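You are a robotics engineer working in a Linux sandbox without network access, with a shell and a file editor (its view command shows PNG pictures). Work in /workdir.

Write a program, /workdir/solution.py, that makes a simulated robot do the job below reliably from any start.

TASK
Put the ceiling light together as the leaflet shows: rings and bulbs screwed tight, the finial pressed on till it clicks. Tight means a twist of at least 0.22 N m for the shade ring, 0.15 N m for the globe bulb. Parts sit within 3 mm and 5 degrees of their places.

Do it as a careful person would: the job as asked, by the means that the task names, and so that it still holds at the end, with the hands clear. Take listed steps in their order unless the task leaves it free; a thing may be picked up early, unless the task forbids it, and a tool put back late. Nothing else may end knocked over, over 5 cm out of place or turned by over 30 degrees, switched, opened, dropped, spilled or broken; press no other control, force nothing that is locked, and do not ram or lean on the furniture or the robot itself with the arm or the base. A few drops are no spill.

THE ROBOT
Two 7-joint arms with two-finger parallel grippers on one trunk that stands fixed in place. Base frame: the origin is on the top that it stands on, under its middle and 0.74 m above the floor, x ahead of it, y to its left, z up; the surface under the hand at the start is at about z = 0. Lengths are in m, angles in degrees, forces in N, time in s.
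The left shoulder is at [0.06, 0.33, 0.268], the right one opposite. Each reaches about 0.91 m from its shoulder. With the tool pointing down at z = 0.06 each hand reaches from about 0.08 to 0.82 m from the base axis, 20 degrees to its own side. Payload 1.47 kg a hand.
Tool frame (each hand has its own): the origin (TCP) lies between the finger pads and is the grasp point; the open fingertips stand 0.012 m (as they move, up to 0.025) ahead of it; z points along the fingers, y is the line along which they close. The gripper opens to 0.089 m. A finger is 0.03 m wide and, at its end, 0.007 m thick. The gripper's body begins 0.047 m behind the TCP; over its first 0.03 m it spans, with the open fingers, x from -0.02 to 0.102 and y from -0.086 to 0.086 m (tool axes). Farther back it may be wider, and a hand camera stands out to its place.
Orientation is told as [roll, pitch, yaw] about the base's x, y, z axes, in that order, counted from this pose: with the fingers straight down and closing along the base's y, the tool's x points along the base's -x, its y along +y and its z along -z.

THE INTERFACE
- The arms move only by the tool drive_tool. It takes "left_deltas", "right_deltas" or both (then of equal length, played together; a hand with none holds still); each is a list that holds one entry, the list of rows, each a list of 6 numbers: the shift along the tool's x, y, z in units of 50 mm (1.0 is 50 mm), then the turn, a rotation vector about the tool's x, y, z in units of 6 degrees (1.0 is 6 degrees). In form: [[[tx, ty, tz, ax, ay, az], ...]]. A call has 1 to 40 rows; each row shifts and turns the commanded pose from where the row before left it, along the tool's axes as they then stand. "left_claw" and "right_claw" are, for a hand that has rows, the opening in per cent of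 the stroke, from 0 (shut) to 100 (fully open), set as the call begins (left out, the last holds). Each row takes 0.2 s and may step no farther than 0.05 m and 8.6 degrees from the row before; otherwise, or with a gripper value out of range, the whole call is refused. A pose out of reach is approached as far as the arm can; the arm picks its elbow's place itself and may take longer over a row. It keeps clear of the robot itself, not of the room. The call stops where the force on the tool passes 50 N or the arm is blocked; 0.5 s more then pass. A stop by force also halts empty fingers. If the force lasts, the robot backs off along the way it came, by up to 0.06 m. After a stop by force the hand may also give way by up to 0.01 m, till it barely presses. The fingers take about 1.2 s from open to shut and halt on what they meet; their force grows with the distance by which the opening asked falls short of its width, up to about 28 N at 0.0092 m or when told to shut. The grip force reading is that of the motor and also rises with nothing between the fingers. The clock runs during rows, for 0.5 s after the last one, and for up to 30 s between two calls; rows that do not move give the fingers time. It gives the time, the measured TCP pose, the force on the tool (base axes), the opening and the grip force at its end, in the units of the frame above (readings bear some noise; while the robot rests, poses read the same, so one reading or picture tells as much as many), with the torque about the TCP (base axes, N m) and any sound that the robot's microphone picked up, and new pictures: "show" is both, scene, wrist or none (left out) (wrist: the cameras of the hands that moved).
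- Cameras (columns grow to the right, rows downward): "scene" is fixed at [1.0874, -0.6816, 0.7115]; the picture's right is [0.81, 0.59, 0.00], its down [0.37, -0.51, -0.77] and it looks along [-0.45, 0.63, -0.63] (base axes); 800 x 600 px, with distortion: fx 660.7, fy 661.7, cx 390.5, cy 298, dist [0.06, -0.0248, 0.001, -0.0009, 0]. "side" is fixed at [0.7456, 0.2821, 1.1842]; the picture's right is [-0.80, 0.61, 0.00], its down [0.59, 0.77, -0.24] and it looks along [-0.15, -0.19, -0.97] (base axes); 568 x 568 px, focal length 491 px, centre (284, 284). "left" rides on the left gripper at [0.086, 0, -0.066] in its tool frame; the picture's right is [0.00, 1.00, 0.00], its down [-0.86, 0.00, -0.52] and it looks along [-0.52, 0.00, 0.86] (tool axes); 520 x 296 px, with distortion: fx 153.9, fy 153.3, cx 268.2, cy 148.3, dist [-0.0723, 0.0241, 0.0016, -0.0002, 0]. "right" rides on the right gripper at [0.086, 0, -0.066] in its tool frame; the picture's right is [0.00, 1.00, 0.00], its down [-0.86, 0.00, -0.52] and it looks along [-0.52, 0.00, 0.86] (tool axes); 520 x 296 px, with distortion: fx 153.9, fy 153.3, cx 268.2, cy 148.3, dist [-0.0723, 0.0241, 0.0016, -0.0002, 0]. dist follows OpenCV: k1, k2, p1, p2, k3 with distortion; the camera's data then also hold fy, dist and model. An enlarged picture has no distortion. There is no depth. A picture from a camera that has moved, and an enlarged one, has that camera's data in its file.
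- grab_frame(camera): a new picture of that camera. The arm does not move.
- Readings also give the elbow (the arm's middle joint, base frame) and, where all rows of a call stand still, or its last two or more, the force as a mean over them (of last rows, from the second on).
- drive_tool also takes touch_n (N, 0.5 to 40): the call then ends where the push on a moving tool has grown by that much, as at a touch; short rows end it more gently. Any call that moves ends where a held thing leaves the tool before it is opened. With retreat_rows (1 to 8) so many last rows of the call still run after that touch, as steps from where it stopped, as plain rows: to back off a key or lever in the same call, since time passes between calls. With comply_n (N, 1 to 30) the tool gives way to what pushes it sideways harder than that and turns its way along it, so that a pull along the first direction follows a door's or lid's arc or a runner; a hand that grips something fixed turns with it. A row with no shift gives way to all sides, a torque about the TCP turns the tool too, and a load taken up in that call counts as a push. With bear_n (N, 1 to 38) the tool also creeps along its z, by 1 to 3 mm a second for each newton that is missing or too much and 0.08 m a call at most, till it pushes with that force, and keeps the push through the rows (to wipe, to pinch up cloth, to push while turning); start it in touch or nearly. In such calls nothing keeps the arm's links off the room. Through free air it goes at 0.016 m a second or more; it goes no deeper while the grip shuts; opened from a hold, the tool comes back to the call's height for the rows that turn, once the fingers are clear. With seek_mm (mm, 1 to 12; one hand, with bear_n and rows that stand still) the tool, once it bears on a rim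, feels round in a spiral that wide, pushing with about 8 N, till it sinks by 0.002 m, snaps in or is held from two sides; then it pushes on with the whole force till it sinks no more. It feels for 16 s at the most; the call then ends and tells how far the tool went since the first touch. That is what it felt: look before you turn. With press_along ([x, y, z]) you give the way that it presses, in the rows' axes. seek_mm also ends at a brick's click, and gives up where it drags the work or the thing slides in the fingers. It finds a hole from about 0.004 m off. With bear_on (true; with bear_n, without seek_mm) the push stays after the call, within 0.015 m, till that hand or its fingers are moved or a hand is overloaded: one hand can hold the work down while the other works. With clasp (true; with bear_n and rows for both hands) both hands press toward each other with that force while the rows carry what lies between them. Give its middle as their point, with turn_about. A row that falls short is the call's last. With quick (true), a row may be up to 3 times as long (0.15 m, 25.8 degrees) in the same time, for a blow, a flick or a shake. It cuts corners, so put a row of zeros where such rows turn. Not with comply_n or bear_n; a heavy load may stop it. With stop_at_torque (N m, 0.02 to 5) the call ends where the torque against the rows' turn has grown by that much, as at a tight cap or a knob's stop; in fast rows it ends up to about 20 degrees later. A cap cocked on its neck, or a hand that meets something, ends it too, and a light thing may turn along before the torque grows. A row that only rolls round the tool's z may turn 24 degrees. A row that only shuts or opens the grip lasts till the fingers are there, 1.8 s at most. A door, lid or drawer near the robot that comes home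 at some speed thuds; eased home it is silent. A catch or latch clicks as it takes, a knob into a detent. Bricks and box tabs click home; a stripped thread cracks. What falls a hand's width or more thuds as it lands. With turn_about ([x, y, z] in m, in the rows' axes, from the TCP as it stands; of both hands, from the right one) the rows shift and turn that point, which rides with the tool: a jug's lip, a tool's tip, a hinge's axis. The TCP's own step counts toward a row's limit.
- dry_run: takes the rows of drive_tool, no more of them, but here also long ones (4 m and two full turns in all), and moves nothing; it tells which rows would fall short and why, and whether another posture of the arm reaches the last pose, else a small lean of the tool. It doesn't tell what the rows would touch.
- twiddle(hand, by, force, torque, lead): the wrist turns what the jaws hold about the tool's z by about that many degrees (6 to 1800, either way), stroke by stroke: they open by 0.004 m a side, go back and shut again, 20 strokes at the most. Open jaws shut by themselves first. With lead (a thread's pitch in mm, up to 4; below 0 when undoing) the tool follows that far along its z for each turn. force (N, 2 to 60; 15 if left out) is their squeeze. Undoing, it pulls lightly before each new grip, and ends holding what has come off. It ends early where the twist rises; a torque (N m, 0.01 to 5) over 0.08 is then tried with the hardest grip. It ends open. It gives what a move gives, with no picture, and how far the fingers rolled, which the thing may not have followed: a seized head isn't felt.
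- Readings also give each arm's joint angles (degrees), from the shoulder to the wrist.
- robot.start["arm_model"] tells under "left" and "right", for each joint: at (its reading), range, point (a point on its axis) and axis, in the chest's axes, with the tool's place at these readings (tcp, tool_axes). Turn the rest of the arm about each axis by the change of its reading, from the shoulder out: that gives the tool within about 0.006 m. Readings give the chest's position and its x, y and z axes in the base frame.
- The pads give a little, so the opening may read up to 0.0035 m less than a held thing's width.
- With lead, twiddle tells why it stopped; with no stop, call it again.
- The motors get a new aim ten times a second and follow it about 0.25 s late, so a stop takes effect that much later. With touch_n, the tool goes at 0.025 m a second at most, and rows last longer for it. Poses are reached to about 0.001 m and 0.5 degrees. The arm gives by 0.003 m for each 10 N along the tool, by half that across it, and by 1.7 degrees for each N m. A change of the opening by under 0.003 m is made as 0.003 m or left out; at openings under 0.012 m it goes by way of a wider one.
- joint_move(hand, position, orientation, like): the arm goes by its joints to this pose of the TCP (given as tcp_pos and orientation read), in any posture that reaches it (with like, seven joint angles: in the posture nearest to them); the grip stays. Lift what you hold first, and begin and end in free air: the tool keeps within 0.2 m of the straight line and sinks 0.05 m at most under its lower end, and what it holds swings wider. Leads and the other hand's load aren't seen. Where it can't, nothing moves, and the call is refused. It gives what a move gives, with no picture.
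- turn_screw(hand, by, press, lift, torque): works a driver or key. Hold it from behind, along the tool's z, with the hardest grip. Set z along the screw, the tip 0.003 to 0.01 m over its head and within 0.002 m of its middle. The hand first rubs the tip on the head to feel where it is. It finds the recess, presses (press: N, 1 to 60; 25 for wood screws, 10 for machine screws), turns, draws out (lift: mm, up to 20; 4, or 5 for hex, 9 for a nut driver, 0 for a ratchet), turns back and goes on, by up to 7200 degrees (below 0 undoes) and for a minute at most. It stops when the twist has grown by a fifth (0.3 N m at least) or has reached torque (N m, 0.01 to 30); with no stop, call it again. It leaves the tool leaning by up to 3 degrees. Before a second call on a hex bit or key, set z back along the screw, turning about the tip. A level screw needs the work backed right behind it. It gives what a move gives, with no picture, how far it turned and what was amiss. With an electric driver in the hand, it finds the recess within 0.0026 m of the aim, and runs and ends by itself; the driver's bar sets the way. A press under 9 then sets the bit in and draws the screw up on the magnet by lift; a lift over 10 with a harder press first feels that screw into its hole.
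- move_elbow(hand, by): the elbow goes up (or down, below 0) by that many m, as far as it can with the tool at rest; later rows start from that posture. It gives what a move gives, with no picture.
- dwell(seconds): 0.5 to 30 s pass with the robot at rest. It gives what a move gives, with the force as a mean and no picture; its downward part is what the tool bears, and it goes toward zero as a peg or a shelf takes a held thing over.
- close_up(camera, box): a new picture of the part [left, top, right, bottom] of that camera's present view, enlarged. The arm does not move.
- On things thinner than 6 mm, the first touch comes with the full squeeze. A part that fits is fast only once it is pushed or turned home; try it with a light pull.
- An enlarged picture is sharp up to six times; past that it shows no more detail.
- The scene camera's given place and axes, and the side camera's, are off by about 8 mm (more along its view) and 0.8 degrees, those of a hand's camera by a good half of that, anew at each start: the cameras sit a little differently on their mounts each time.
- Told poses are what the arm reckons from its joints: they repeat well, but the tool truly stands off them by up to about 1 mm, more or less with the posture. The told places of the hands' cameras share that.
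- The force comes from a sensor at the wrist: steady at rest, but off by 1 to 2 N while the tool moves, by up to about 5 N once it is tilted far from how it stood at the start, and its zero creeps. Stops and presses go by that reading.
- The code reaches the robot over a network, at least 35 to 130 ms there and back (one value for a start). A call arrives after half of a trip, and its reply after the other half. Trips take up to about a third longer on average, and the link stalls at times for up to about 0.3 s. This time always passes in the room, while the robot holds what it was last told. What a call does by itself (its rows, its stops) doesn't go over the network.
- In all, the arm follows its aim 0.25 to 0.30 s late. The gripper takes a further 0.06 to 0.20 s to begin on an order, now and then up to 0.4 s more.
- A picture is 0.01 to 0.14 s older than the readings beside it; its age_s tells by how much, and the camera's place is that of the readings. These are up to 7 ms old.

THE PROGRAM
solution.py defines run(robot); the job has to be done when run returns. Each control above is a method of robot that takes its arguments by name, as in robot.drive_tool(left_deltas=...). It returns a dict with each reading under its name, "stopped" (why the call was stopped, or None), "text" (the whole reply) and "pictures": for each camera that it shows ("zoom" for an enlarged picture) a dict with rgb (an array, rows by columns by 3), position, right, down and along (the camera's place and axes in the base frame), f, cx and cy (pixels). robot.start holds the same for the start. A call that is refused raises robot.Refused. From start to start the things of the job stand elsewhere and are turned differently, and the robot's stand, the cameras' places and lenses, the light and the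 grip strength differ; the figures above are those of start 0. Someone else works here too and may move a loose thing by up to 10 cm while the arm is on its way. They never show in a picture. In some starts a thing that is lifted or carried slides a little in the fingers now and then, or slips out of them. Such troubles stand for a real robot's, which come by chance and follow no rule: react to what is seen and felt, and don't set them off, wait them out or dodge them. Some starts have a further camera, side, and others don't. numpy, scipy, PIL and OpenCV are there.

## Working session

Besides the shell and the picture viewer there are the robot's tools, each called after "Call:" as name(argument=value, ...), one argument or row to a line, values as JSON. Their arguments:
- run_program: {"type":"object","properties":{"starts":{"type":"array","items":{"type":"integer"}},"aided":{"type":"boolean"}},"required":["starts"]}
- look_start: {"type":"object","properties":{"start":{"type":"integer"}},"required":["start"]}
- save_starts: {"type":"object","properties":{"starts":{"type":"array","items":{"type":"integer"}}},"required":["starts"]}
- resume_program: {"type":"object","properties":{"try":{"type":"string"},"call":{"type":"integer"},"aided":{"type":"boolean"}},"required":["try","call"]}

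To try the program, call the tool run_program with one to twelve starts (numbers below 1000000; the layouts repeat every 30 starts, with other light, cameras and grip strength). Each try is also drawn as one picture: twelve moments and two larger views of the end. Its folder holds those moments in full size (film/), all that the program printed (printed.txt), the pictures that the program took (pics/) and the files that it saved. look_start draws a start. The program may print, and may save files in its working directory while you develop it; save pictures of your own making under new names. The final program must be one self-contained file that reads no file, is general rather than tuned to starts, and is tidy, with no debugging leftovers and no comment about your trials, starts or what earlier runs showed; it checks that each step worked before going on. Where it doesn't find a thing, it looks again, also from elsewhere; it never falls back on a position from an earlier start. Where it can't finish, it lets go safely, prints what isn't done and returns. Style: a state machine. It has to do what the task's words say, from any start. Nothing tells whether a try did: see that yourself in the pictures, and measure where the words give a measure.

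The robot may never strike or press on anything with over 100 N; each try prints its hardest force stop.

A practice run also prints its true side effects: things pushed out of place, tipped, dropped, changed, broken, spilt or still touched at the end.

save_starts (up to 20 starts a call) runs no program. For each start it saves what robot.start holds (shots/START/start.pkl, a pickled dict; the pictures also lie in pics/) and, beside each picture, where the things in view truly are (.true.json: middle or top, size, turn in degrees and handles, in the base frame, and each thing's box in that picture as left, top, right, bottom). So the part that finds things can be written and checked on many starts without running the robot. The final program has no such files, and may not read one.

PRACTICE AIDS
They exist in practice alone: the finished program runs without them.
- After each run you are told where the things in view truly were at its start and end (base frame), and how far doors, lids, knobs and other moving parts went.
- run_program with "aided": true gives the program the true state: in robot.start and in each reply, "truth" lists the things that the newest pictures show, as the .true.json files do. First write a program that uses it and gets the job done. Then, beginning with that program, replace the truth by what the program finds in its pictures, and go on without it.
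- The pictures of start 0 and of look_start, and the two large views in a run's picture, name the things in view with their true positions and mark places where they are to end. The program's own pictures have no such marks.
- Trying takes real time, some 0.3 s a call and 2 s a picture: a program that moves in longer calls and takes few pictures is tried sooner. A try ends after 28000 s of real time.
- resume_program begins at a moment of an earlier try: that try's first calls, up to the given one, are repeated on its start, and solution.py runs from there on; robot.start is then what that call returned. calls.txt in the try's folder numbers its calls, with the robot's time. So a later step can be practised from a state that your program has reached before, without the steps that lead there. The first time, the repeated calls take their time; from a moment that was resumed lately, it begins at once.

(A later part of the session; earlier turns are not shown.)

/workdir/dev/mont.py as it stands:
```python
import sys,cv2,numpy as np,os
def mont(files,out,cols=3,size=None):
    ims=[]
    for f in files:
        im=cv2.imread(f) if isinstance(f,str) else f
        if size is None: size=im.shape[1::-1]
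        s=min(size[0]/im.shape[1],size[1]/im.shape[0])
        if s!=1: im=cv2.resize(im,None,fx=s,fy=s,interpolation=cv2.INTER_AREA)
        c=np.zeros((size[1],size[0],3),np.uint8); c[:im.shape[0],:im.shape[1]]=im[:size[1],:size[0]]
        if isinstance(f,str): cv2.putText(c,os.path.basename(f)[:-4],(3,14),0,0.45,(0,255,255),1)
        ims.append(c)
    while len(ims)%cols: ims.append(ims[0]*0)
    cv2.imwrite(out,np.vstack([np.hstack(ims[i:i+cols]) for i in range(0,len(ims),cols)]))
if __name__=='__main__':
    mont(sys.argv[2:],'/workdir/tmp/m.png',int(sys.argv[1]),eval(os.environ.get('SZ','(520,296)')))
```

```bash
cd /workdir; cat src/50_rig.py src/60_planner.py
```

```text
class Arm:
    """One arm. aim is its commanded pose, from which drive_tool counts its rows."""

    def __init__(self, rig, side):
        self.rig, self.side, self.sign = rig, side, 1 if side == "left" else -1
        self.model = Kinematics(rig.readings["arm_model"][side], np.array(rig.readings["chest position"]))
        self.camera_mount = self.pose.inverse() * camera_pose(rig.readings["pictures"][side])
        self.aim = self.pose
        self.lookout = Pose([0.5, 0.48 * self.sign, 0.3], tool_axes(270 * self.sign))

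    def reading(self, name):
        return np.array(self.rig.readings[f"{self.side}_{name}"], float)

    @property
    def pose(self):
        return Pose(self.reading("tcp_pos"), tool_axes(*self.reading("orientation")[::-1]))

    @property
    def joints(self):
        return self.reading("joint angles")

    @property
    def width(self):
        return float(np.clip(self.reading("grip_width"), 0, FULL_OPENING))

    def _play(self, rows, goal, opening=None, **options):
        """Play rows of shifts (m) and turns (degrees) that lead to goal. Gives the reason for a stop, if any."""
        if opening is not None:
            options[f"{self.side}_claw"] = float(np.clip(100 * opening / FULL_OPENING, 0, 100))
        rows, stopped = (np.array(rows) / np.repeat([0.05, 6.0], 3)).tolist(), None
        while rows and not stopped:
            stopped = self.rig.call("drive_tool", **{f"{self.side}_deltas": [rows[:40]]}, **options)["stopped"]
            rows = rows[40:]
        self._note_aim(goal, stopped or "bear_n" in options)
        return stopped

    def _note_aim(self, goal, astray):
        there = norm(self.pose.p - goal.p) < 0.0012 and self.pose.degrees_to(goal) < 0.8
        self.aim = goal if there and not astray else self.pose

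    def follow(self, legs, rest=0, **options):
        """Go in straight lines; each leg is a pose and the length of its rows."""
        rows, start = [], self.aim
        for goal, step in legs:
            count = int(max(norm(goal.p - start.p) / step, start.degrees_to(goal) / 8)) + 1
            poses = [start.toward(goal, k / count) for k in range(count + 1)]
            moves = [before.inverse() * after for before, after in zip(poses, poses[1:])]
            rows += [[*move.p, *np.degrees(rotvec_of(move.R))] for move in moves]
            start = goal
        return self._play(rows + [[0.0] * 6] * rest, start, **options)

    def move(self, goal, step=0.03, **options):
        """Go straight to a pose through free air and come to rest there."""
        for _ in range(3):
            stopped = self.follow([(goal, step)], rest=1, **options)
            if stopped:
                raise Setback(stopped)
            if self.aim is goal:
                return
        if norm(self.pose.p - goal.p) > 0.003:
            raise Setback("the hand fell short of its pose")

    def hold(self, rows=1, **options):
        return self._play([[0.0] * 6] * rows, self.aim, **options)

    def push(self, by, rows=1):
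        """Shift the commanded pose by this much, wherever the hand is held up."""
        return self._play([[*(self.pose.R.T @ by / rows), 0, 0, 0]] * rows, self.aim)

    def twist(self, degrees, about=Pose(), step=23.0, rest=0, **options):
        """Turn about the z axis of a frame that rides with the tool."""
        count = int(abs(degrees) / (step if about.axis[2] == 1 else min(step, 8.4))) + 1
        rows = [[0, 0, 0, *(about.axis * degrees / count)]] * count + [[0.0] * 6] * rest
        if about.p.any():
            options["turn_about"] = about.p.tolist()
        return self._play(rows, self.aim * Pose().turned(spin(about.axis, degrees), about.p), **options)

    def fly(self, joints, goal=None, splits=4):
        """Go by the joints to this posture. A wide swing with a load may be refused: then go in shorter legs."""
        goal = goal or self.model.forward(joints)[0]
        orientation = Rotation.from_matrix(goal.R @ TOOL_DOWN).as_euler("xyz", degrees=True)
        try:
            stopped = self.rig.call("joint_move", hand=self.side, position=goal.p.tolist(),
                                    orientation=orientation.tolist(), like=joints.tolist())["stopped"]
        except self.rig.robot.Refused:
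            if not splits:
                raise
            self.fly((self.joints + joints) / 2, None, splits - 1)
            self.fly(joints, goal, splits - 1)
            return
        self._note_aim(goal, stopped)
        if stopped:
            raise Setback(stopped)

    def holds(self, thing):
        return max(thing.width - 0.005, 0.0015) < self.width < thing.width + 0.004

    def bodies(self):
        return [piece.within(self.pose) for piece in hand_boxes(self.width)] + self.model.limbs(self.joints)


class Rig:
    """The robot, with its latest readings and the sounds that it has heard."""

    def __init__(self, robot):
        self.robot, self.readings, self.sounds = robot, robot.start, []
        pictures = robot.start["pictures"]
        self.cameras = {name: Camera(name, pictures[name]) for name in ("left", "right", "scene")}
        self.scene_pose = camera_pose(pictures["scene"])
        self.arms = [Arm(self, side) for side in ("left", "right")]

    def call(self, control, **arguments):
        reply = getattr(self.robot, control)(**arguments)
        if "left_tcp_pos" in reply:
            self.readings = reply
        self.sounds += [line for line in reply["text"].splitlines() if line.startswith("heard")]
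        return reply

    def heard(self, *words):
        return any(word in sound for word in words for sound in self.sounds)

    def _view(self, camera, corners):
        picture = self.call("close_up", camera=camera.name, box=[int(k) for k in np.ravel(corners)])["pictures"]["zoom"]
        return View(camera, picture, [body for arm in self.arms for body in arm.bodies()])

    def overview(self):
        return self._view(self.cameras["scene"], [(0, 0), self.cameras["scene"].size])

    def look_down(self, arm):
        """A wide view of what lies ahead of a hand's fingers."""
        camera = self.cameras[arm.side]
        return self._view(camera, camera.size * [(0.2, 0), (0.82, 0.62)])

    def look_at(self, point, radius, arm=None):
        """An enlarged view of a ball of space, from that arm's hand or else from the scene camera."""
        camera = self.cameras[arm.side if arm else "scene"]
        local = (arm.pose * arm.camera_mount if arm else self.scene_pose).inward(point)
        local = local + radius * np.concatenate([np.eye(3)[:2], -np.eye(3)[:2]]) @ aligning(UP, local).T
        flat = np.clip(local / np.maximum(local[:, 2:], 0.01), [-1.6, -1, 1], [1.6, 1, 1])
        pixels = cv2.projectPoints(flat, np.zeros(3), np.zeros(3), camera.matrix, camera.distortion)[0][:, 0]
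        low = np.clip(pixels.min(0), 0, camera.size - 40)
        return self._view(camera, [low, np.clip(pixels.max(0), low + 40, camera.size)])


# ---------------------------------------------------------------- planning

TRAVEL_HEIGHT = 0.17
TOP_GRIP = 0.012
STRAIGHT = 8.0

Pick = collections.namedtuple("Pick", "cost arm part tool width opening post")
Place = collections.namedtuple("Place", "cost post tool")
Stance = collections.namedtuple("Stance", "cost joints")


def clearance(points, pieces):
    """The least distance from these points to these boxes and cylinders."""
    beyond = [piece.shape.beyond(piece.pose.inward(points) - piece.shape.height / 2 * UP) for piece in pieces]
    return float(np.sqrt(min((np.maximum(gaps, 0) ** 2).sum(1).min(initial=1.0) for gaps in beyond)))


def crowding(gap):
    """The cost of passing this close to something."""
    return np.inf if gap < 0.0015 else (max(0.012 - gap, 0) / 0.005) ** 2


def aloft(tool, load=None):
    """This pose, raised till the hand and its load are above everything on the bench."""
    points = np.concatenate([hand_points(0.02), hand_points(FULL_OPENING)] + ([load.skin(0.005)] if load else []))
    return tool.shifted(max(TRAVEL_HEIGHT - tool.outward(points)[:, 2].min(), 0) * UP)


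def slant(load):
    """The angle between the fingers and the axis of the part in them."""
    return 180 - load.tilt


def can_screw(load):
    return bool(load.shape.pitch) and slant(load) < STRAIGHT


def rim_grasps(shade):
    for bearing, flip in itertools.product(range(0, 360, 15), (0, 180)):
        wall = shade.pose * Pose(R=spin(UP, bearing)) * Pose([0, 0.0651, 0.03], tool_axes(0, roll=-15) @ spin(UP, flip))
        yield 0.0, wall.shifted((0.011 - finger_reach(SHADE.width)) * wall.axis), SHADE.width


def grasp_attitudes(part):
    """Yields costs and tool axes with which a part can be taken across its waist."""
    if part.tilt < 35:
        upright = aligning(UP, part.pose.axis) if part.tilt > 4 else np.eye(3)
        for yaw, lean in itertools.product(range(0, 360, 15), (0, -20, 20)):
            yield abs(lean) / 5, upright @ tool_axes(yaw, lean)
        return
    ends = (0, 180) if part.shape.two_ended else (0,)
    skews = (0, -18, 18, -36, 36) if part.shape is BULB else (0,)
    for end, skew, lean, roll, flip in itertools.product(ends, skews, range(0, 61, 10), (0, -18, 18), (0, 180)):
        axes = tool_axes(bearing_of(part.pose.axis) + end + skew, lean) @ spin(UP, flip)
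        yield (lean / 45) ** 2 + (skew / 30) ** 2 + (roll / 16) ** 2, spin(part.pose.axis, roll) @ axes


def as_held(part, tool):
    """The part in the tool's frame; of a two-ended one, the end that points away from the hand is its foot."""
    load = part.within(tool.inverse())
    return load.nudged(0.0, np.pi * load.pose.R[:, 0]) if part.shape.two_ended and load.tilt < 90 else load


class Planner:
    """Finds grasps, placings and ways for one arm, while the other waits at its lookout."""

    def __init__(self, world, arm, without=()):
        self.world, self.arm = world, arm
        idle = next(other for other in arm.rig.arms if other is not arm)
        bodies = [body for body in world.bodies() if body not in without and body.shape is not WORK_BOARD.shape]
        bodies += [piece.within(idle.lookout) for piece in hand_boxes(FULL_OPENING)]
        bodies += idle.model.limbs(idle.model.solve(idle.lookout))
        self.points = np.concatenate([body.skin(0.005 if isinstance(body.shape, Lathe) else 0.012) for body in bodies])
        self.index = cKDTree(self.points, balanced_tree=False)
        self.sparse = self.points[np.unique(np.round(self.points / 0.012), axis=0, return_index=True)[1]]

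    def elbow_room(self, pieces):
        """How far these limbs or loads keep from everything."""
        lowest = min(min(piece.pose.p[2], piece.point(piece.shape.height)[2]) - piece.shape.radius for piece in pieces)
        return clearance(self.sparse[self.sparse[:, 2] > lowest - 0.025], pieces)

    def room(self, tool, *widths):
        """How far the hand keeps from everything, at each of these openings; 0 if it meets the bench."""
        if min(self.world.headroom(tool.outward(hand_points(width)), 0.002) for width in widths) < 0.001:
            return 0.0
        local = tool.inward(self.points[self.index.query_ball_point(tool.outward([0.01, 0, -0.09]), 0.14)])
        local = local[(local[:, 2] < 0.05) & (abs(local[:, 1]) < 0.11) & (abs(local[:, 0] - 0.025) < 0.11)]
        return min(0.025, *(clearance(local, hand_boxes(width)) for width in widths))

    def stance(self, high, low=None, rolling=False):
        """The best posture in which to come to a pose, go down to another and maybe roll the wrist there."""
        model, options = self.arm.model, [Stance(np.inf, None)]
        for twist in (0, -25, 25, -50, -155, -130):
            postures = [model.solve(pose, twist) for pose in (high, low) if pose]
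            if rolling and postures[-1] is not None:
                postures += [model.solve(low, rolled, margin=2) for rolled in model.rolled_twists(postures[-1])]
            if any(joints is None for joints in postures):
                if not twist and any(joints is None for joints in postures[:2]):
                    break
                continue
            if np.ptp(postures[:2], axis=0).max() > 50:
                continue
            gap = min(self.elbow_room(model.limbs(joints)) for joints in postures)
            swing, _, _, elbow, _, wrist, _ = np.transpose(postures)
            stretched, folded, straight = (50 - min(elbow)) / 20, (max(elbow) - 150) / 15, (25 - min(wrist)) / 10
            # Till the leaflet has been found, the shoulder's bulge is best turned backward.
            tight = max((0.025 - gap) / 0.008, 0 if self.world.leaflet else (25 - min(swing)) / 8)
            cost = (np.maximum([stretched, folded, straight, tight], 0) ** 2).sum() + (twist / 50) ** 2
            options.append(Stance(cost if gap > 0.004 else np.inf, postures[0]))
            if tight <= 0:
                break
        return min(options, key=lambda option: option.cost)

    def strain(self, tool, load=None, rolling=False):
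        """The cost of the arm's way to this pose from above."""
        cost, joints = self.stance(aloft(tool, load), tool, rolling)
        across = max(-self.arm.sign * (tool.p[1] - self.world.frame.p[1]), -0.1) / 0.1
        return cost + across + 1 + abs(joints - self.arm.joints).max() / 400 if np.isfinite(cost) else cost

    def off_bench(self, tool, width):
        """This pose, raised as far as the fingertips need."""
        return tool.shifted(max(0.002 - self.world.headroom(tool.outward(hand_points(width)), 0.002), 0) * UP)

    def waist_grasps(self, part):
        width, reach = part.shape.width, finger_reach(part.shape.width)
        depths = ((0, TOP_GRIP),) if part.tilt < 35 else ((0, reach - 0.014), (1.5, reach - 0.007))
        for (cost, axes), (extra, ahead) in itertools.product(grasp_attitudes(part), depths):
            load = as_held(part, Pose(R=axes))
            waist = axes @ load.point(part.shape.waist)
            tool = self.off_bench(Pose(waist - ahead * axes[:, 2], axes), width)
            x, _, z = tool.inward(waist)
            bite = min(0.015 - abs(x), reach - z)
            if bite > 0.004:
                yield cost + extra + (slant(load) / 45) ** 2 + (max(0.008 - bite, 0) / 0.003) ** 2, tool, width

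    def end_grasps(self, part):
        """A lying part that is hemmed in at its sides can be lifted out by its ends."""
        bearing = bearing_of(part.pose.axis)
        along = (part.skin(0.003) - part.middle) @ heading(bearing)
        middle, width = part.middle + (along.min() + along.max()) / 2 * heading(bearing), round(np.ptp(along), 3)
        for yaw, aside in itertools.product((bearing - 90, bearing + 90), (0, 0.007)):
            tool = self.off_bench(Pose(middle - aside * heading(yaw), tool_axes(yaw)), width)
            if part.tilt > 35 and tool.p[2] - finger_reach(width) < part.pose.p[2]:
                yield 25 + aside / 0.007, tool, width

    def grasps(self, part):
        """The costs, the tool poses and the widths of the grasps that hold a part."""
        return list(rim_grasps(part)) if part.shape is SHADE else [*self.waist_grasps(part), *self.end_grasps(part)]

    def picks(self, part, shunned):
        """Yields the ways to pick up a part, roughly the best first."""
        options = []
        for cost, tool, width in self.grasps(part):
            tries = sum(norm(tool.p - tried.p) < 0.015 and tool.degrees_to(tried) < 25 for tried in shunned)
            for play, extra in ((0.01, 1.2), (0.02, 0)):
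                price = cost + 5 * tries + extra + crowding(self.room(tool, width, width + play))
                if not np.isfinite(price) or tries > 2 or width + play > FULL_OPENING:
                    break
                options.append(Pick(price, self.arm, part, tool, width, width + play, None))
        for pick in sorted(options, key=lambda pick: pick.cost):
            above = [pick.tool.shifted(height * UP) for height in (0.015, 0.03, 0.05, 0.08)]
            if min(self.room(tool, pick.opening) for tool in above) > 0.0015:
                cost = pick.cost + self.strain(pick.tool, as_held(part, pick.tool))
                if np.isfinite(cost):
                    yield pick._replace(cost=cost)

    def offers(self, part, shunned):
        """Yields good ways to pick up a part, each with a post and with the cost of fitting it there."""
        posts, places = self.world.posts_for(part), {}
        for pick in sorted(itertools.islice(self.picks(part, shunned), 120), key=lambda pick: pick.cost):
            load = as_held(part, pick.tool)
            attitude = tuple(np.round(load.pose.axis, 1))
            for post in posts:
                served = sum(place is not None for key, place in places.items() if key[0] is post)
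                if (post, attitude) not in places and served < 3 and pick.width == part.shape.width:
                    place = places[post, attitude] = self.best_place(load, [post])
                    if place:
                        yield pick._replace(cost=pick.cost + place.cost, post=post)

    def best_place(self, load, posts):
        """The best way to set the part in the hand onto one of these posts, or None."""
        kind, model, options = load.shape, self.arm.model, []
        for post, angle in itertools.product(posts, range(0, 360, 15)):
            foot = post.within(self.world.frame).point(kind.home + kind.thread)
            tool = Pose(foot, spin(UP, angle)) * load.pose.inverse()
            cost = crowding(self.room(tool, kind.width, kind.width + 0.012))
            if np.isfinite(cost):
                cost += self.strain(tool, load, can_screw(load))
            if np.isfinite(cost) and kind.pitch:
                cost += 600 / (model.roll_left(model.solve(tool)) + 10) if can_screw(load) else 6
            options.append(Place(cost, post, tool))
        return cheapest(options)

    def clear_spot(self, part, tool):
        """The tool's pose that lays the held part, taken with this grasp, in the open with its top toward the robot."""
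        load, shoulder = part.within(tool.inverse()), self.arm.model.points[1]
        ground = np.append(part.middle[:2], part.skin(0.003)[:, 2].min())
        options = []
        for spot in self.world.board.outward(ground_grid((-0.1, -0.36), (0.11, 0.37), 0.04) + 0.012 * UP):
            gap = self.index.query(spot + 0.02 * UP)[0] - part.shape.reach
            swing = spin(UP, bearing_of(shoulder - spot) - bearing_of(part.pose.axis) if part.tilt > 35 else 0)
            laid = tool.turned(swing, ground).shifted(spot - ground)
            if gap > 0.01 and self.room(laid.shifted(0.003 * UP), self.arm.width + 0.012) > 0.004:
                options.append(Place(self.strain(laid, load) - 100 * min(gap, 0.06), None, laid))
        return cheapest(options)

    def stand_over(self, points, yaws):
        """The easiest of these poses with the fingers pointing down."""
        return min((Pose(point, tool_axes(yaw)) for point in points for yaw in yaws), key=self.strain)

    def route(self, start, end, load):
        """The postures between these two by which the arm keeps clear of everything, if need be narrowly."""
        for allowance in (0.0, 0.009, 0.014):
            vias = self._vias(start, end, load, allowance)
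            if vias is not None:
                return vias
        raise Setback("there is no clear way for the arm")

    def _vias(self, start, end, load, allowance, depth=3):
        model, postures = self.arm.model, np.linspace(start, end, 3 + int(abs(end - start).max() / 8))
        tools = [model.forward(joints)[0] for joints in postures]
        gaps = [min(self.room(tool, self.arm.width), self.elbow_room(model.limbs(joints)) + allowance,
                    self.elbow_room([load.within(tool)]) if load else 1.0) for joints, tool in zip(postures, tools)]
        track = np.array([tool.p for tool in tools])
        heights, bow = track[:, 2], np.linalg.norm(track - np.linspace(track[0], track[-1], len(track)), axis=1).max()
        if min(gaps) >= min(0.015, gaps[0], gaps[-1]) and min(heights) > min(heights[[0, -1]]) - 0.035 and bow < 0.18:
            return []
        if not depth:
            return None
        via = (start + end) / 2
        if not allowance and self.elbow_room(model.limbs(via)) < 0.02:
            via[:3] += [15, 0, -15]
        height, top = model.forward(via)[0].p[2], max(heights[[0, -1]])
        bend = np.degrees((height - np.clip(height, top, top + 0.05) - 0.03) / 0.4)
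        via = np.clip(via + [0, 0, 0, bend, 0, -bend * np.cos(np.radians(via[4])), 0], model.low + 5, model.high - 5)
        before, after = (self._vias(*ends, load, allowance, depth - 1) for ends in ((start, via), (via, end)))
        return None if before is None or after is None else before + [via] + after


def first_of_best_plan(offers, parts, posts):
    """Share the posts out among the parts at the least cost, and give the easiest pick of that plan."""
    best = {(part, post): cheapest(pick for pick in offers if pick.part is part and pick.post is post)
            for part in parts for post in posts}
    plans = [[best[pair] for pair in zip(parts, order)] for order in itertools.permutations(posts)]
    return cheapest(min(plans, key=lambda plan: sum(pick.cost if pick else 100 for pick in plan)))


def cheapest(options):
    return min((option for option in options if option and np.isfinite(option.cost)),
               key=lambda option: option.cost, default=None)
```

```bash
cd /workdir; ls runs | tail -35 | tr '\n' ' '; ls runs/034_start120 ; sed -n 335,400p runs/034_start120/calls.txt | cut -c1-260
```

```text
032_start29 033_start140 033_start141 033_start142 033_start143 033_start144 033_start145 033_start146 033_start147 033_start148 033_start149 034_start120 034_start121 034_start122 034_start123 034_start124 034_start125 034_start126 034_start127 034_start128 034_start129 035_start130 035_start131 035_start132 035_start133 035_start134 035_start135 035_start136 035_start137 035_start138 035_start139 036_start120 036_start131 037_start131 038_start131 calls.txt
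film
film.png
pics
printed.txt
solution.py
335 572.5 s drive_tool
336 573.5 s drive_tool
337 577.9 s drive_tool
338 579.9 s drive_tool
339 584.3 s drive_tool
340 585.5 s drive_tool
341 586.5 s drive_tool
342 590.1 s drive_tool
343 592.1 s drive_tool
344 596.5 s drive_tool
345 597.9 s drive_tool
346 598.9 s drive_tool
347 599.9 s drive_tool
348 603.3 s drive_tool
349 605.5 s drive_tool
350 609.5 s drive_tool
351 610.6 s drive_tool
352 611.6 s drive_tool
353 612.6 s drive_tool
354 613.8 s drive_tool
355 614.9 s drive_tool
356 617.4 s drive_tool
357 619.5 s drive_tool
358 619.5 s close_up
359 619.6 s close_up
360 619.8 s close_up
361 630.1 s dwell
362 630.2 s close_up
363 630.3 s close_up
364 640.8 s dwell
365 640.9 s close_up
366 641.0 s close_up
367 651.3 s dwell
368 651.4 s close_up
369 651.5 s close_up
370 661.8 s dwell
371 661.9 s close_up
372 662.0 s close_up
373 672.9 s dwell
374 673.0 s close_up
375 673.0 s close_up
376 684.1 s dwell
377 684.2 s close_up
378 684.3 s close_up
379 695.5 s dwell
380 695.6 s close_up
381 695.8 s close_up
382 706.5 s dwell
383 706.6 s close_up
384 706.7 s close_up
385 718.3 s dwell
386 718.4 s close_up
387 718.5 s close_up
388 730.5 s dwell
389 730.6 s close_up
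390 730.7 s close_up
391 742.6 s dwell
392 742.7 s close_up
393 742.8 s close_up
394 756.9 s joint_move
395 757.9 s drive_tool
396 758.0 s close_up
397 758.0 s close_up
398 758.3 s close_up
399 760.3 s drive_tool
400 760.4 s close_up
```

```bash
cd /workdir; for r in runs/033_* runs/034_* runs/035_*; do echo -n "$(basename $r):$(grep -c dwell $r/calls.txt) "; done; echo; cat dev/build.sh; cat dev/replay.py; cat dev/lib.py; ls dev
```

```text
033_start140:2 033_start141:2 033_start142:0 033_start143:1 033_start144:1 033_start145:0 033_start146:1 033_start147:0 033_start148:0 033_start149:1 034_start120:12 034_start121:2 034_start122:0 034_start123:1 034_start124:1 034_start125:1 034_start126:0 034_start127:0 034_start128:1 034_start129:0 035_start130:1 035_start131:14 035_start132:0 035_start133:0 035_start134:1 035_start135:1 035_start136:1 035_start137:3 035_start138:2 035_start139:1 
cd /workdir; cat src/*.py > solution.py; [ "$1" = final ] || cat dev/trace.py $1 >> solution.py; python3 -m py_compile solution.py; wc -l solution.py
"""Replay helpers: views of a recorded run."""
exec(open('/workdir/dev/lib.py').read())
class Run:
    class Refused(Exception): pass
    def __init__(s,name):
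        s.d=f'/workdir/runs/{name}/';s.log=pickle.load(open(s.d+'log.pkl','rb'))
        s.files=dict(zip([i for i,e in enumerate(s.log) if e[0]=='close_up'],sorted(glob.glob(s.d+'pics/*zoom.png'),key=lambda f:int(os.path.basename(f).split('_')[0]))))
        s.start=dict(s.log[0][2],pictures={n:loadpic(s.d+f'pics/000_{n}.png') for n in ('left','right','scene')})
        s.rig=Rig(s)
    def at(s,i):
        s.rig.readings=[e[2] for e in s.log[:i+1] if isinstance(e[2],dict) and 'left_tcp_pos' in e[2]][-1];return s.rig.readings
    def view(s,i):
        s.at(i);p=dict(s.log[i][2]['pictures']['zoom'],rgb=np.ascontiguousarray(cv2.imread(s.files[i])[:,:,::-1]))
        return View(s.rig.cameras[s.log[i][1]['camera']],p,[b for a in s.rig.arms for b in a.bodies()])
    def truth(s,i,name=''): return [t for t in s.log[i][2].get('truth',[]) if name in t['name']]
    def world(s):
        "a calibrated world without parts"
        w=World();ids=[i for i in s.files if i<40];V=[s.view(i) for i in ids[2:5]];w.spot_lamp(V)
        near=[s.view(ids[i]) for i in (8,9,11,12)];w.calibrate(near,s.view(ids[5]));w.find_leaflet(V+near);return w
import json,glob,pickle,os,sys,time
for f in sorted(glob.glob('/workdir/src/*.py')): exec(compile(open(f).read(),f,'exec'))
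sys.path.insert(0,'/workdir/dev')
from mont import mont
np.set_printoptions(precision=2,suppress=True,linewidth=200)
def loadpic(f):
    p=json.load(open(f[:-4]+'.json')); p['rgb']=np.ascontiguousarray(cv2.imread(f)[:,:,::-1]); return p
def overlay(view,bodies,others=(),k=1,found=False,blinds=False):
    im=cv2.resize(np.ascontiguousarray(np.clip(view.raw*view.camera.gain,0,255).astype(np.uint8)[:,:,::-1]),None,fx=k,fy=k,interpolation=cv2.INTER_CUBIC)
    if blinds:
        m=view.expected(view.grid(3),[])[1]==ROBOT
        im[::3*k,::3*k][m]=(255,0,255)
    for i,b in enumerate(bodies):
        if not view.may_show(b): continue
        e=Edges(view,b,list(bodies[:i])+list(bodies[i+1:])+list(others),0.001)
        px=view.project(b.pose.outward(e.local))
        m=e.misses(b.pose)
        for p,q,s,mm in zip(px,e.found,e.strength,m):
            c=(0,255,0) if s>0.28 and abs(mm)<1.3 else (0,0,255)
            x,y=((q if found else p)+0.5)*k
            if 0<=x<im.shape[1] and 0<=y<im.shape[0]: im[int(y):int(y)+1+(k>1),int(x):int(x)+1+(k>1)]=c
    return im
def survey(s):
    d=f'/workdir/runs/014_start{s}/'
    log=pickle.load(open(d+'log.pkl','rb'))
    cams={n:Camera(n,loadpic(d+f'pics/000_{n}.png')) for n in ('left','right','scene')}
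    vs=[]
    for e,f in zip(log,sorted(glob.glob(d+'pics/*zoom.png'))):
        st=e['state'];bl=[]
        for h in ('left','right'):
            o=st[h+'_orientation'];T=Pose(st[h+'_tcp_pos'],tool_axes(o[2],o[1],o[0]))
            bl+=[b.within(T) for b in hand_boxes(st[h+'_grip_width'])]
        v=View(cams[e['cam']],loadpic(f),bl);v.tag=e['tag'];vs.append(v)
    return cams,vs
def crop(v,b,others=(),px=200,r=None,mat=None):
    c=v.project(b.middle);r=(r or b.shape.reach*1.5)*v.scale_at(b.middle);k=px/2/r
    M=np.array([[k,0,px/2-k*c[0]],[0,k,px/2-k*c[1]]])
    src=np.clip(v.raw*v.camera.gain*1.2,0,255).astype(np.uint8)[:,:,::-1]
    if mat is not None:
        L=Clues(v,[]).likeness; src=(np.stack([L[m] for m in mat],-1)*255).astype(np.uint8)
    im=cv2.warpAffine(np.ascontiguousarray(src),M,(px,px),flags=cv2.INTER_CUBIC)
    if mat is None:
        e=Edges(v,b,list(others),0.001);P_=v.project(b.pose.outward(e.local))
        for p,s_,m in zip(P_@M[:,:2].T+M[:,2],e.strength,e.misses(b.pose)): cv2.circle(im,tuple(int(round(a)) for a in p),1,(0,255,0) if s_>.28 and abs(m)<1.3 else (0,0,255),-1)
    return im
def strip(views,b,others=(),n=5,mat=None,px=200):
    vs=[v for v in views if v.holds(v.project(b.middle)) and v.pose.inward(b.middle)[2]>0][:n]
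    pad=[np.zeros((px,px,3),np.uint8)]*(n-len(vs))
    return [crop(v,b,others,px) for v in vs]+pad+([crop(v,b,px=px,mat=mat) for v in vs]+pad if mat else [])
armview.py
base.py
bench.py
boxes.txt
build.sh
capture.py
e1.py
e2.py
e3.py
e4.py
e5.py
e6.py
e7.py
e8.py
e9.py
ed.py
fake.py
g1.py
g2.py
g3.py
g4.py
g5.py
g6.py
jm.py
kin.py
last.sh
leaf.py
leafbench.py
lib.py
link2.py
link3.py
link4.py
mk.sh
mkx1.py
mont.py
old
only_survey.py
p1.py
p2.py
p3.py
p4.py
p5.py
p5.sh
p6.py
p7.py
plan_all.py
plan_real.py
plan_view.py
raw.py
recapture.py
refus.py
regbench.py
replay.py
routes.py
scal.py
shade.py
show.py
src_v1
strip.py
surv.py
t2.py
t3.py
tiltrule.py
trace.py
truths.py
vis.py
x0.py
```

```bash
cd /workdir; cat > solution.py <<'E'
import pickle
def run(robot):
    pickle.dump(robot.start, open("start.pkl", "wb"))
    for k, v in robot.start.items():
        if k not in ("pictures", "text", "truth", "arm_model"): print(k, v)
E
cat dev/plan_real.py; cat dev/fake.py; cat dev/routes.py; cat src/40_kinematics.py
```

```text
"""plan_real.py RUN..: survey from recorded pictures, then plan every part (with travels)"""
exec(open('/workdir/dev/replay.py').read());cv2.setNumThreads(1)
def att(tool): return f"l{angle_between(tool.axis,-UP):.0f}>{bearing_of(tool.axis):.0f}"
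def plan(name):
    t0=time.time();r=Run(name);w=r.world();ids=[i for i in r.files if i<40][:14];V=[r.view(i) for i in ids[:2]+ids[5:]]
    for k in EASIEST_FIRST: w.discover(k,V)
    T=[t for i in ids for t in r.truth(i)];out=[]
    for b in w.loose:
        t=min((t for t in T if t['name']==b.shape.name),key=lambda t:norm(b.middle-t['centre']))
        if norm(b.middle-t['centre'])>.005 or abs(b.tilt-t['tilt'])>8: out.append(f"ERR {b.shape.name} {np.round((b.middle-t['centre'])*1000)} t{b.tilt:.0f}/{t['tilt']}")
    if any(w.missing(k) for k in LEAFLET_ORDER): out.append(f'MISSING {[w.missing(k) for k in LEAFLET_ORDER]}')
    j=Job(r);j.rig=r.rig;j.world=w;r.at(32);R=r.rig.readings=dict(r.rig.readings)
    def go(arm,high,low=None,roll=False,load=None):
        P=Planner(w,arm);c,q=P.stance(high,low,roll)
        if not np.isfinite(c): out.append(f'NO STANCE {high.p}');return
        via=[]
        try: via=P.route(arm.joints,q,load)
        except Setback: out.append(f'NO ROUTE {arm.side} {np.round(arm.joints)} {np.round(q)}')
        R[arm.side+'_joint angles']=q
        if abs(q[2])>100: out.append(f'flip {np.round(q)} vias {len(via)}')
        return f'q{q[0]:.0f},{q[1]:.0f},{q[2]:.0f} c{c:.1f}'
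    for a in r.rig.arms: R[a.side+'_joint angles']=Planner(w,a).stance(a.lookout).joints
    while True:
        try: st=j.choose()
        except Setback as e:
            out.append(f'FAIL {e} {[(p.middle*1000,round(p.tilt),round(bearing_of(p.pose.axis))) for p in w.loose_parts(j.kind)]}');break
        if st is not State.APPROACH: break
        p=j.pick;load=as_held(p.part,p.tool);j.shunned=[];a=go(p.arm,aloft(p.tool),p.tool);w.loose.remove(p.part)
        P=Planner(w,p.arm);pl=P.best_place(load,[p.post]) if p.post else None
        b=pl and go(p.arm,aloft(pl.tool,load),pl.tool,can_screw(load),load)
        if not pl or p.cost>(11 if slant(load)>21 else 7) or slant(load)>60: out.append(f'{j.kind.name[-6:]} {p.arm.side[0]} {np.round(p.part.middle*1000)} t{p.part.tilt:.0f}>{bearing_of(p.part.pose.axis):.0f} cost {p.cost:.1f} {att(p.tool)} room {P.room(p.tool,p.opening,j.kind.width)*1000:.0f} {a} -> {pl and att(pl.tool)} {b}')
        if not p.post:
            R[p.arm.side+'_grip_width']=p.width;sp=P.clear_spot(p.part,p.tool);out.append(f'ASIDE {sp and sp.tool.p}')
            if sp: w.loose.append(p.part.within(p.tool.inverse()).within(sp.tool));continue
        post=p.post or w.open_posts(j.kind)[0];w.fitted[j.kind,post]=j.kind.at_home(post)
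    print(name,f'{time.time()-t0:.0f}s',*out,sep='\n   ');return j
if __name__=='__main__':
    for n in sys.argv[1:]: plan(n)
exec(open('/workdir/dev/lib.py').read())
exec(compile(open('/workdir/dev/trace.py').read(),'/workdir/dev/trace.py','exec'))
from truths import T
K={k.name:k for k in LEAFLET_ORDER}
def layout(s,seed=0):
    rng=np.random.default_rng(seed*100+s);w=World()
    c=np.array([t['centre'] for t in T[s] if 'tube' in t['name']][0])+[.125,.215,0];c[2]=.012
    w._set_lamp(Pose(c))
    t=([t for t in T[s] if 'leaf' in t['name']] or [dict(centre=[.2,0],yaw=90)])[0]
    w.leaflet=[LEAFLET.within(Pose([*t['centre'][:2],0],spin(UP,t['yaw']-90))*Pose([.092,0,0]))]
    from scipy.spatial import cKDTree
    for t in sorted(T[s],key=lambda t:t.get('tilt',0)):
        if t['name'] in K:
            k=K[t['name']];best=None
            tree=cKDTree(np.concatenate([b.skin(.005) for b in w.bodies() if b.shape is not WORK_BOARD.shape])) if t['tilt'] else None
            for a in rng.permutation(np.arange(0,360,7)):
                R=aligning(UP,heading(a,90-t['tilt']));b=Body(k,Pose(np.array(t['centre'])-R[:,2]*k.height/2,R))
                if not t['tilt']: best=(0,b);break
                bad=max(abs(w.headroom(b.skin(.003)))-.001,0)+.01*(tree.query(b.skin(.004))[0]<.003).sum()
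                if best is None or bad<best[0]: best=(bad,b)
            b=best[1];w.loose.append(b.within(Pose(-np.clip(w.headroom(b.skin(.003)),-.001,.001)*UP)))
    return w
class Fake:
    class Refused(Exception): pass
    def __init__(s,n,seed=0):
        s.start=pickle.load(open(f'/workdir/shots/{n}/start.pkl','rb'));s.w=layout(n,seed);s.t=0;s.H={}
        rng=np.random.default_rng(n);s.errs={c:Pose(rng.normal(0,.002,3),turn(rng.normal(0,.005,3))) for c in ('left','right','scene')}
        for a in Rig(s).arms: s.H[a.side]=type('H',(),dict(T=a.pose,q=a.joints,w=.0888,m=a.model,mount=a.camera_mount,held=None,tz=0,part=None))()
        s.over={};s.snapped=False
        for i,b in enumerate(s.w.loose_parts(BULB)): b.ident=(1,0,2)[i]
    def reply(s,stopped=None,extra=''):
        r=dict(stopped=stopped,time=s.t,text=(f'stopped: {stopped}\n' if stopped else '')+extra,pictures={})
        for n,h in s.H.items():
            r.update({n+'_tcp_pos':list(np.round(h.T.p,4)),n+'_orientation':list(np.round(Rotation.from_matrix(h.T.R@TOOL_DOWN).as_euler('xyz',degrees=True),1)),n+'_ft_force':[0,0,0],n+'_ft_torque':[0,0,round(h.tz,2)],n+'_grip_width':round(h.w,4),n+'_joint angles':list(h.q)})
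        return r
    def parts(s): return s.w.loose+[h.held.within(h.T) for h in s.H.values() if h.held]
    def bump(s,h,what):
        P=np.concatenate([b.skin(.005) for b in s.w.bodies() if b.shape is not WORK_BOARD.shape and norm(b.middle-h.T.p)<b.shape.reach+.2] +[np.zeros((0,3))])
        L=h.T.inward(P);c=clearance(L[L[:,2]<.03],hand_boxes(round(h.w,4)))
        if c<.0003 or s.w.headroom(h.T.outward(hand_points(round(h.w,4))))<0: print('   !!BUMP',what,h.T.p*1000)
    def dwell(s,seconds): s.t+=seconds;return s.reply()
    def joint_move(s,hand,position,orientation,like):
        h=s.H[hand];q0=h.q;zs=[]
        for q in np.linspace(q0,like,8): h.T=h.m.forward(q)[0];s.bump(h,'fly');zs.append(h.T.p[2])
        assert min(zs)>min(zs[0],zs[-1])-.05
        s.t+=1+abs(q0-like).max()/50;h.q=np.array(like);h.T=Pose(position,tool_axes(*orientation[::-1]));return s.reply()
    def seat(s,b):
        for p in b.shape.posts:
            x,y,z=(s.w.frame*p.pose).inward(b.pose.p)
            if np.hypot(x,y)<.02: return p,np.hypot(x,y),z
        return None,0,0
    def drive_tool(s,touch_n=None,bear_n=None,seek_mm=None,press_along=None,stop_at_torque=None,turn_about=(0,0,0),**k):
        n='left' if 'left_deltas' in k else 'right';h=s.H[n];rows=np.array(k[n+'_deltas'][0]);json.dumps(k);assert 1<=len(rows)<=40
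        if n+'_claw' in k:
            w=k[n+'_claw']/100*.089;s.t+=1
            if h.held and w>h.w:
                b=h.held.within(h.T);p,d,z=s.seat(b)
                if p and z<p.shape.height: b=Body(b.shape,Pose((s.w.frame*p.pose).outward([0,0,min(z,b.shape.home+b.shape.thread)])))
                b.ident=h.ident;s.w.loose.append(b);h.held=None;h.tz=0
            if not h.held:
                h.w,w0=w,h.w
                for b in s.w.loose:
                    L=h.T.inward(b.skin(.002));L=L[(abs(L[:,0])<.015)&(abs(L[:,1])<w0/2)&(abs(L[:,2])<.023)]
                    if w==0 and len(L) and L[:,2].min()<.021:
                        s.w.loose.remove(b);h.ident=getattr(b,'ident',None);h.held=as_held(b,h.T);h.w=b.shape.width
                        if not s.seat(b)[0]: h.held=h.held.within(Pose([0,-(L[:,1].max()+L[:,1].min())/2,0]))
                        break
        A=Pose(turn_about);stopped=None
        for i,row in enumerate(rows):
            assert norm(row[:3])<=1.0001 and norm(row[3:])*6<=(24 if not row[:5].any() else 8.6),row
            T1=h.T*A*Pose(row[:3]*.05,turn(np.radians(row[3:]*6)))*A.inverse();s.t+=.2
            if h.held:
                b=h.held.within(T1);p,d,z=s.seat(b);kd=b.shape
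                if p:
                    key=(kd,p);mis=kd is BULB and SOCKETS.index(p)!=h.ident
                    if mis: key=(kd,p,h.ident);s.over[key]=0
                    o=s.over.setdefault(key,-kd.thread/max(kd.pitch,1e-9)*360)
                    if kd.pitch and not mis and z<kd.home+kd.thread+.002 and row[5]>0:
                        s.over[key]=o=o+row[5]*6
                        if stop_at_torque and o>4: s.over[key]=o=4;stopped='torque'
                        h.tz=max(o,0)*.03
                    low=p.shape.height if d>.002 and z>p.shape.height-.006 else kd.home+max(-o,0)/360*kd.pitch
                    if seek_mm and d<seek_mm*MM+.001:
                        T1=T1.shifted(np.append(((s.w.frame*p.pose).p-b.pose.p)[:2],0));low=kd.home+kd.thread;stopped='sank'
                    if z<low-1e-4 or bear_n:
                        T1=T1.shifted((low-z)*UP)
                        if not bear_n and (touch_n or z<low-.003): stopped='touch' if touch_n else 'FORCE 50'
            h.T=T1;q=h.m.solve(T1,seed=h.q,margin=0)
            if q is None or abs(q-h.q).max()>40: print('   !!NO IK',h.q,q);stopped='blocked'
            else: h.q=q
            if i%3==0 or i==len(rows)-1: s.bump(h,'drive')
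            if stopped: break
        s.t+=.6
        return s.reply(stopped,'heard: snap' if h.w<.002 and not h.held and h.T.p[2]<.163 and norm((h.T.p-s.w.frame.p)[:2])<.01 else '')
    def close_up(s,camera,box):
        p0=s.start['pictures'][camera];Hh,W=p0['rgb'].shape[:2];json.dumps(box)
        assert 0<=box[0]<box[2]<=W and 0<=box[1]<box[3]<=Hh,box
        told=camera_pose(p0) if camera=='scene' else s.H[camera].T*s.H[camera].mount
        k=min(W/(box[2]-box[0]),Hh/(box[3]-box[1]))*.95
        pic=dict(position=told.p,right=told.R[:,0],down=told.R[:,1],along=told.R[:,2],f=p0['f']*k,cx=W/2+k*(p0['cx']-(box[0]+box[2])/2),cy=Hh/2+k*(p0['cy']-(box[1]+box[3])/2),rgb=p0['rgb'])
        cam=Camera(camera,p0);cam.mount_error=s.errs[camera]
        v=View(cam,pic,[b for h in s.H.values() for b in [x.within(h.T) for x in hand_boxes(round(h.w,4))]+h.m.limbs(h.q)])
        st=2 if camera=='scene' else 1
        B=[b for b in s.w.lamp(s.w.frame)+s.w.fixtures+s.w.leaflet+s.parts() if v.may_show(b)]
        m=np.concatenate([v.expected(g+(st-1)/2,B)[1] for g in np.array_split(v.grid(st),12)])
        pic['rgb']=np.clip(cv2.GaussianBlur(cv2.resize(colour_of(TONES)[m].astype(np.float32),(W,Hh)),(0,0),.8),0,255).astype(np.uint8)
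        return dict(text='',stopped=None,pictures=dict(zoom=pic),truth=[dict(name=b.shape.name,centre=b.middle,tilt=round(b.tilt)) for b in s.parts()]+[dict(name='lamp canopy',centre=s.w.frame.p+.056*UP,tilt=0)])
if __name__=='__main__':
    rec=traced(Fake(int(sys.argv[1])));Job(rec).run();print('cpu',time.process_time(),'pictures',sum(e[0]=='close_up' for e in rec.log))
"""random stance pairs: how often is there no route"""
exec(open('/workdir/dev/replay.py').read());cv2.setNumThreads(1)
for n in sys.argv[1:]:
    r=Run(n);w=r.world();r.at(32);rng=np.random.default_rng(0)
    for k in (SLEEVE,TUBE,FINIAL,SHADE,RING):
        for p in k.posts: w.fitted[k,p]=k.at_home(p)
    for arm in r.rig.arms:
        P=Planner(w,arm);Q=[]
        while len(Q)<60:
            lamp=len(Q)%2;p=rng.choice(SOCKETS).within(w.frame).point(.09) if lamp else np.array([rng.uniform(.3,.73),w.frame.p[1]+arm.sign*rng.uniform(.15,.5),.04])
            lean=rng.choice([0,0,0,30,50,80 if lamp else 20]);lo=Pose(p,tool_axes(rng.uniform(0,360),lean)@spin(UP,180*(lean>0 and tool_axes(0,lean)[2,0]<0)))
            s=P.stance(aloft(lo),lo,lamp and not lean)
            if s.cost<8: Q.append(s.joints)
        C=collections.Counter()
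        for a,b in zip(Q,Q[1:]):
            try: C[len(P.route(a,b,None))]+=1
            except Setback: C['none']+=1;print('  ',a.round(),b.round())
        print(n,arm.side,dict(C))
# ---------------------------------------------------------------- the arms

TOOL_DOWN = np.diag([-1.0, 1.0, -1.0])
FULL_OPENING = 0.089
LIMBS = [Lathe(solid(ROBOT, (0, 0), (radius, 0), (radius, length), (0, length)))
         for radius, length in [(52, 320), (48, 150), (52, 390), (45, 150), (42, 190),
                                (66, 90), (66, 90), (66, 90), (50, 124), (50, 124)]]
ROLL_SHARE = 0.16


def tool_axes(yaw, pitch=0.0, roll=0.0):
    return Rotation.from_euler("xyz", [roll, pitch, yaw], degrees=True).as_matrix() @ TOOL_DOWN


class Kinematics:
    """Joint angles to poses and back, for one arm."""

    def __init__(self, model, chest):
        self.rest = np.array(model["at"], float)
        self.low, self.high = np.array(model["range"], float).T
        self.points, self.axes = np.array(model["point"]) + chest, unit(model["axis"])
        self.tool = Pose(np.array(model["tcp"]) + chest,
                         Rotation.from_matrix(np.array(model["tool_axes"]).T).as_matrix())

    def forward(self, joints):
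        """The tool's pose, and each joint's point and axis."""
        p, R = np.zeros(3), np.eye(3)
        points, axes = np.empty((7, 3)), np.empty((7, 3))
        for k, angle in enumerate(np.radians(joints - self.rest)):
            points[k], axes[k] = p + R @ self.points[k], R @ self.axes[k]
            R = R @ turn(self.axes[k] * angle)
            p = points[k] - R @ self.points[k]
        return Pose(p, R) * self.tool, points, axes

    def solve(self, goal, twist=0.0, seed=None, margin=8.0):
        """Joint angles that reach goal with this twist of the upper arm, or None."""
        joints = np.array((20 - twist, 10 - abs(twist) / 9, twist, 110, 0, 60, 0) if seed is None else seed, float)
        free = [0, 1, 3, 4, 5, 6]
        for _ in range(30):
            tool, points, axes = self.forward(joints)
            error = np.concatenate([goal.p - tool.p, 0.3 * cv2.Rodrigues(goal.R @ tool.R.T)[0][:, 0]])
            if norm(error) < 2e-4:
                joints[6] = (joints[6] + 180) % 360 - 180
                inside = (joints > self.low + margin).all() and (joints < self.high - margin).all()
                return joints if inside else None
            jacobian = np.concatenate([np.cross(axes, tool.p - points), 0.3 * axes], 1)[free].T
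            step = np.degrees(np.linalg.solve(jacobian.T @ jacobian + 1e-4 * np.eye(6), jacobian.T @ error))
            joints[free] += step * min(1.0, 35 / abs(step).max())
        return None

    def within_reach(self, point):
        return norm((point - self.points[1])[:2]) < 0.78

    def roll_left(self, joints, way=1):
        """How many degrees the wrist can still roll about the fingers: forward, or back with way -1."""
        return max(self.high[6] - 14 - way * np.sign(self.axes[6] @ self.tool.axis) * joints[6], 0.0)

    def rolled_twists(self, joints):
        """The twists of the upper arm, which takes a share of each roll, at both ends of the wrist's travel."""
        return [joints[2] + ROLL_SHARE * (joints[6] - end) for end in (self.low[6], self.high[6])]

    def limbs(self, joints):
        """The upper arm, the elbow, the forearm, the wrist, the strut beside it and the shoulder's inward bulge."""
        _, (_, shoulder, bend, elbow, wrist, _, _), (_, pivot, _, hinge, fore, knuckle, _) = self.forward(joints)
        back = fore * np.sign(fore @ (elbow - wrist))
        pivot, hinge, knuckle = np.sign(shoulder[1]) * np.array([pivot, hinge, knuckle])
        spans = [(shoulder, bend - shoulder), (elbow - 0.05 * hinge, hinge), (wrist - 0.04 * back, back),
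                 (wrist - 0.045 * knuckle, knuckle), (wrist + 0.075 * knuckle, back - 0.3 * knuckle)]
        spans += [(shoulder + along * unit(bend - shoulder), -pivot) for along in (0, 0.055, 0.11, 0, 0.06)]
        return [Body(shape, Pose(start, aligning(UP, way))) for shape, (start, way) in zip(LIMBS, spans)]


def finger_reach(width):
    """How far the fingertips stand ahead of the TCP at this opening."""
    return np.sqrt(0.055 ** 2 - (width / 2 - 0.009) ** 2) - 0.030


def box(x, y, z, frame=Pose()):
    """A piece of the robot that spans these ranges (mm)."""
    return Body(Block([abs(b - a) for a, b in (x, y, z)], ROBOT),
                frame * Pose(np.array([np.mean(x), np.mean(y), min(z)]) * MM))


@functools.cache
def hand_boxes(width):
    """The hand with its camera, in the tool's frame."""
    tip, half = finger_reach(width) / MM, width / MM / 2
    knuckle = 62 + 0.54 * half
    fingers = [box((-15, 15), (side * half, side * (half + thick)), (tip - back, tip - front))
               for side in (-1, 1) for thick, front, back in ((7, 0, 22), (12, 22, 52), (27, 44, 66))]
    return fingers + [
        box((-20, 20), (-knuckle, knuckle), (-80, -50)),
        box((-37, 37), (-50, 50), (-150, -70)),
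        box((-60, -33), (-20, 20), (-130, -80)),
        box((-50, 50), (-50, 50), (-260, -150)),
        box((37, 100), (-10, 10), (-140, -90)),
        box((-15, 15), (-15, 15), (-30, 0), Pose([0.086, 0, -0.066], spin([0, 1, 0], -31.2)))]


@functools.cache
def hand_points(width):
    """The hand's corners, and points all over the fingertips."""
    return np.unique(np.concatenate([piece.skin(0.004 if piece.middle[2] > -0.005 else 1.0)
                                     for piece in hand_boxes(width)]), axis=0)
```

Call:
resume_program(
  try="034_start120",
  call=361,
  aided=true,
)

```text
start 120: the program ran to its end; ended at 630 s after 0 calls; force stops 0; side effects: none; picture: runs/039_start120/film.png
truly, at the start (base frame, m): socket sleeve middle [0.677, -0.224, 0.029], turned -97.0 degrees; enamel shade middle [0.67, -0.354, 0.028], turned -174.0 degrees; socket sleeve middle [0.579, -0.155, 0.029], turned 167.0 degrees; enamel shade middle [0.412, -0.362, 0.028], turned 81.0 degrees; socket sleeve middle [0.498, -0.208, 0.029], turned 48.0 degrees; enamel shade middle [0.436, 0.458, 0.028], turned -39.0 degrees; stem tube middle [0.425, -0.185, 0.053], turned 90.0 degrees; shade ring middle [0.574, 0.323, 0.02], turned 4.0 degrees; shade ring middle [0.569, 0.421, 0.02], turned 92.0 degrees; shade ring middle [0.68, 0.325, 0.02], turned 90.0 degrees; globe bulb middle [0.431, 0.211, 0.031], turned -75.0 degrees; globe bulb middle [0.565, 0.235, 0.05], turned 90.0 degrees; globe bulb middle [0.498, 0.268, 0.031], turned 66.0 degrees; finial middle [0.67, 0.461, 0.023], turned -35.0 degrees; light leaflet middle [0.213, 0.012, 0.133], turned 101.0 degrees; lamp canopy middle [0.55, 0.03, 0.068], turned 90.0 degrees
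truly, at the end (base frame, m): socket sleeve middle [0.593, -0.052, 0.049], turned -98.0 degrees; enamel shade middle [0.456, 0.034, 0.081], turned -59.0 degrees; socket sleeve middle [0.455, 0.033, 0.049], turned -151.0 degrees; enamel shade middle [0.595, -0.051, 0.082], turned 19.0 degrees; socket sleeve middle [0.599, 0.11, 0.049], turned 32.0 degrees; enamel shade middle [0.598, 0.111, 0.081], turned 170.0 degrees; stem tube middle [0.549, 0.032, 0.073], turned 129.0 degrees; shade ring middle [0.455, 0.034, 0.077], turned 172.0 degrees; shade ring middle [0.599, 0.111, 0.077], turned 157.0 degrees; shade ring middle [0.68, 0.325, 0.02], turned 90.0 degrees; globe bulb middle [0.432, 0.211, 0.031], turned -75.0 degrees; globe bulb middle [0.565, 0.235, 0.05], turned 90.0 degrees; globe bulb middle [0.498, 0.269, 0.031], turned 66.0 degrees; finial middle [0.549, 0.031, 0.131], turned 106.0 degrees; lamp canopy middle [0.549, 0.031, 0.068], turned 88.0 degrees; lamp work board middle [0.555, 0.03, 0.015], turned 90.0 degrees
stopped None
time 630.1
left_tcp_pos [0.5989, 0.1118, 0.1956]
left_orientation [0.1, -0.1, 51.0]
left_ft_force [0.2, -0.1, -0.1]
left_mean force [0.15, -0.16, -0.1]
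left_ft_torque [0.03, 0.03, 0.0]
left_grip_width 0.0637
left_grasp_force 0.1
left_joint angles [1.5, 24.9, 25.2, 91.9, -11.4, 65.8, -99.7]
left_elbow [0.226, 0.3029, 0.514]
right_tcp_pos [0.5001, -0.48, 0.3001]
right_orientation [0.1, 0.0, 90.0]
right_ft_force [-0.6, -0.3, -0.2]
right_mean force [-0.58, -0.34, -0.18]
right_ft_torque [0.04, -0.07, 0.0]
right_grip_width 0.0166
right_grasp_force 0.0
right_joint angles [-14.2, -2.7, -4.5, 108.1, -0.2, 74.7, 71.4]
right_elbow [0.096, -0.3429, 0.563]
chest position [0.0002, -0.0001, 0.268]
chest axes [[1.0, 0.0, 0.0], [0.0, 1.0, 0.0], [0.0, 0.0, 1.0]]
```

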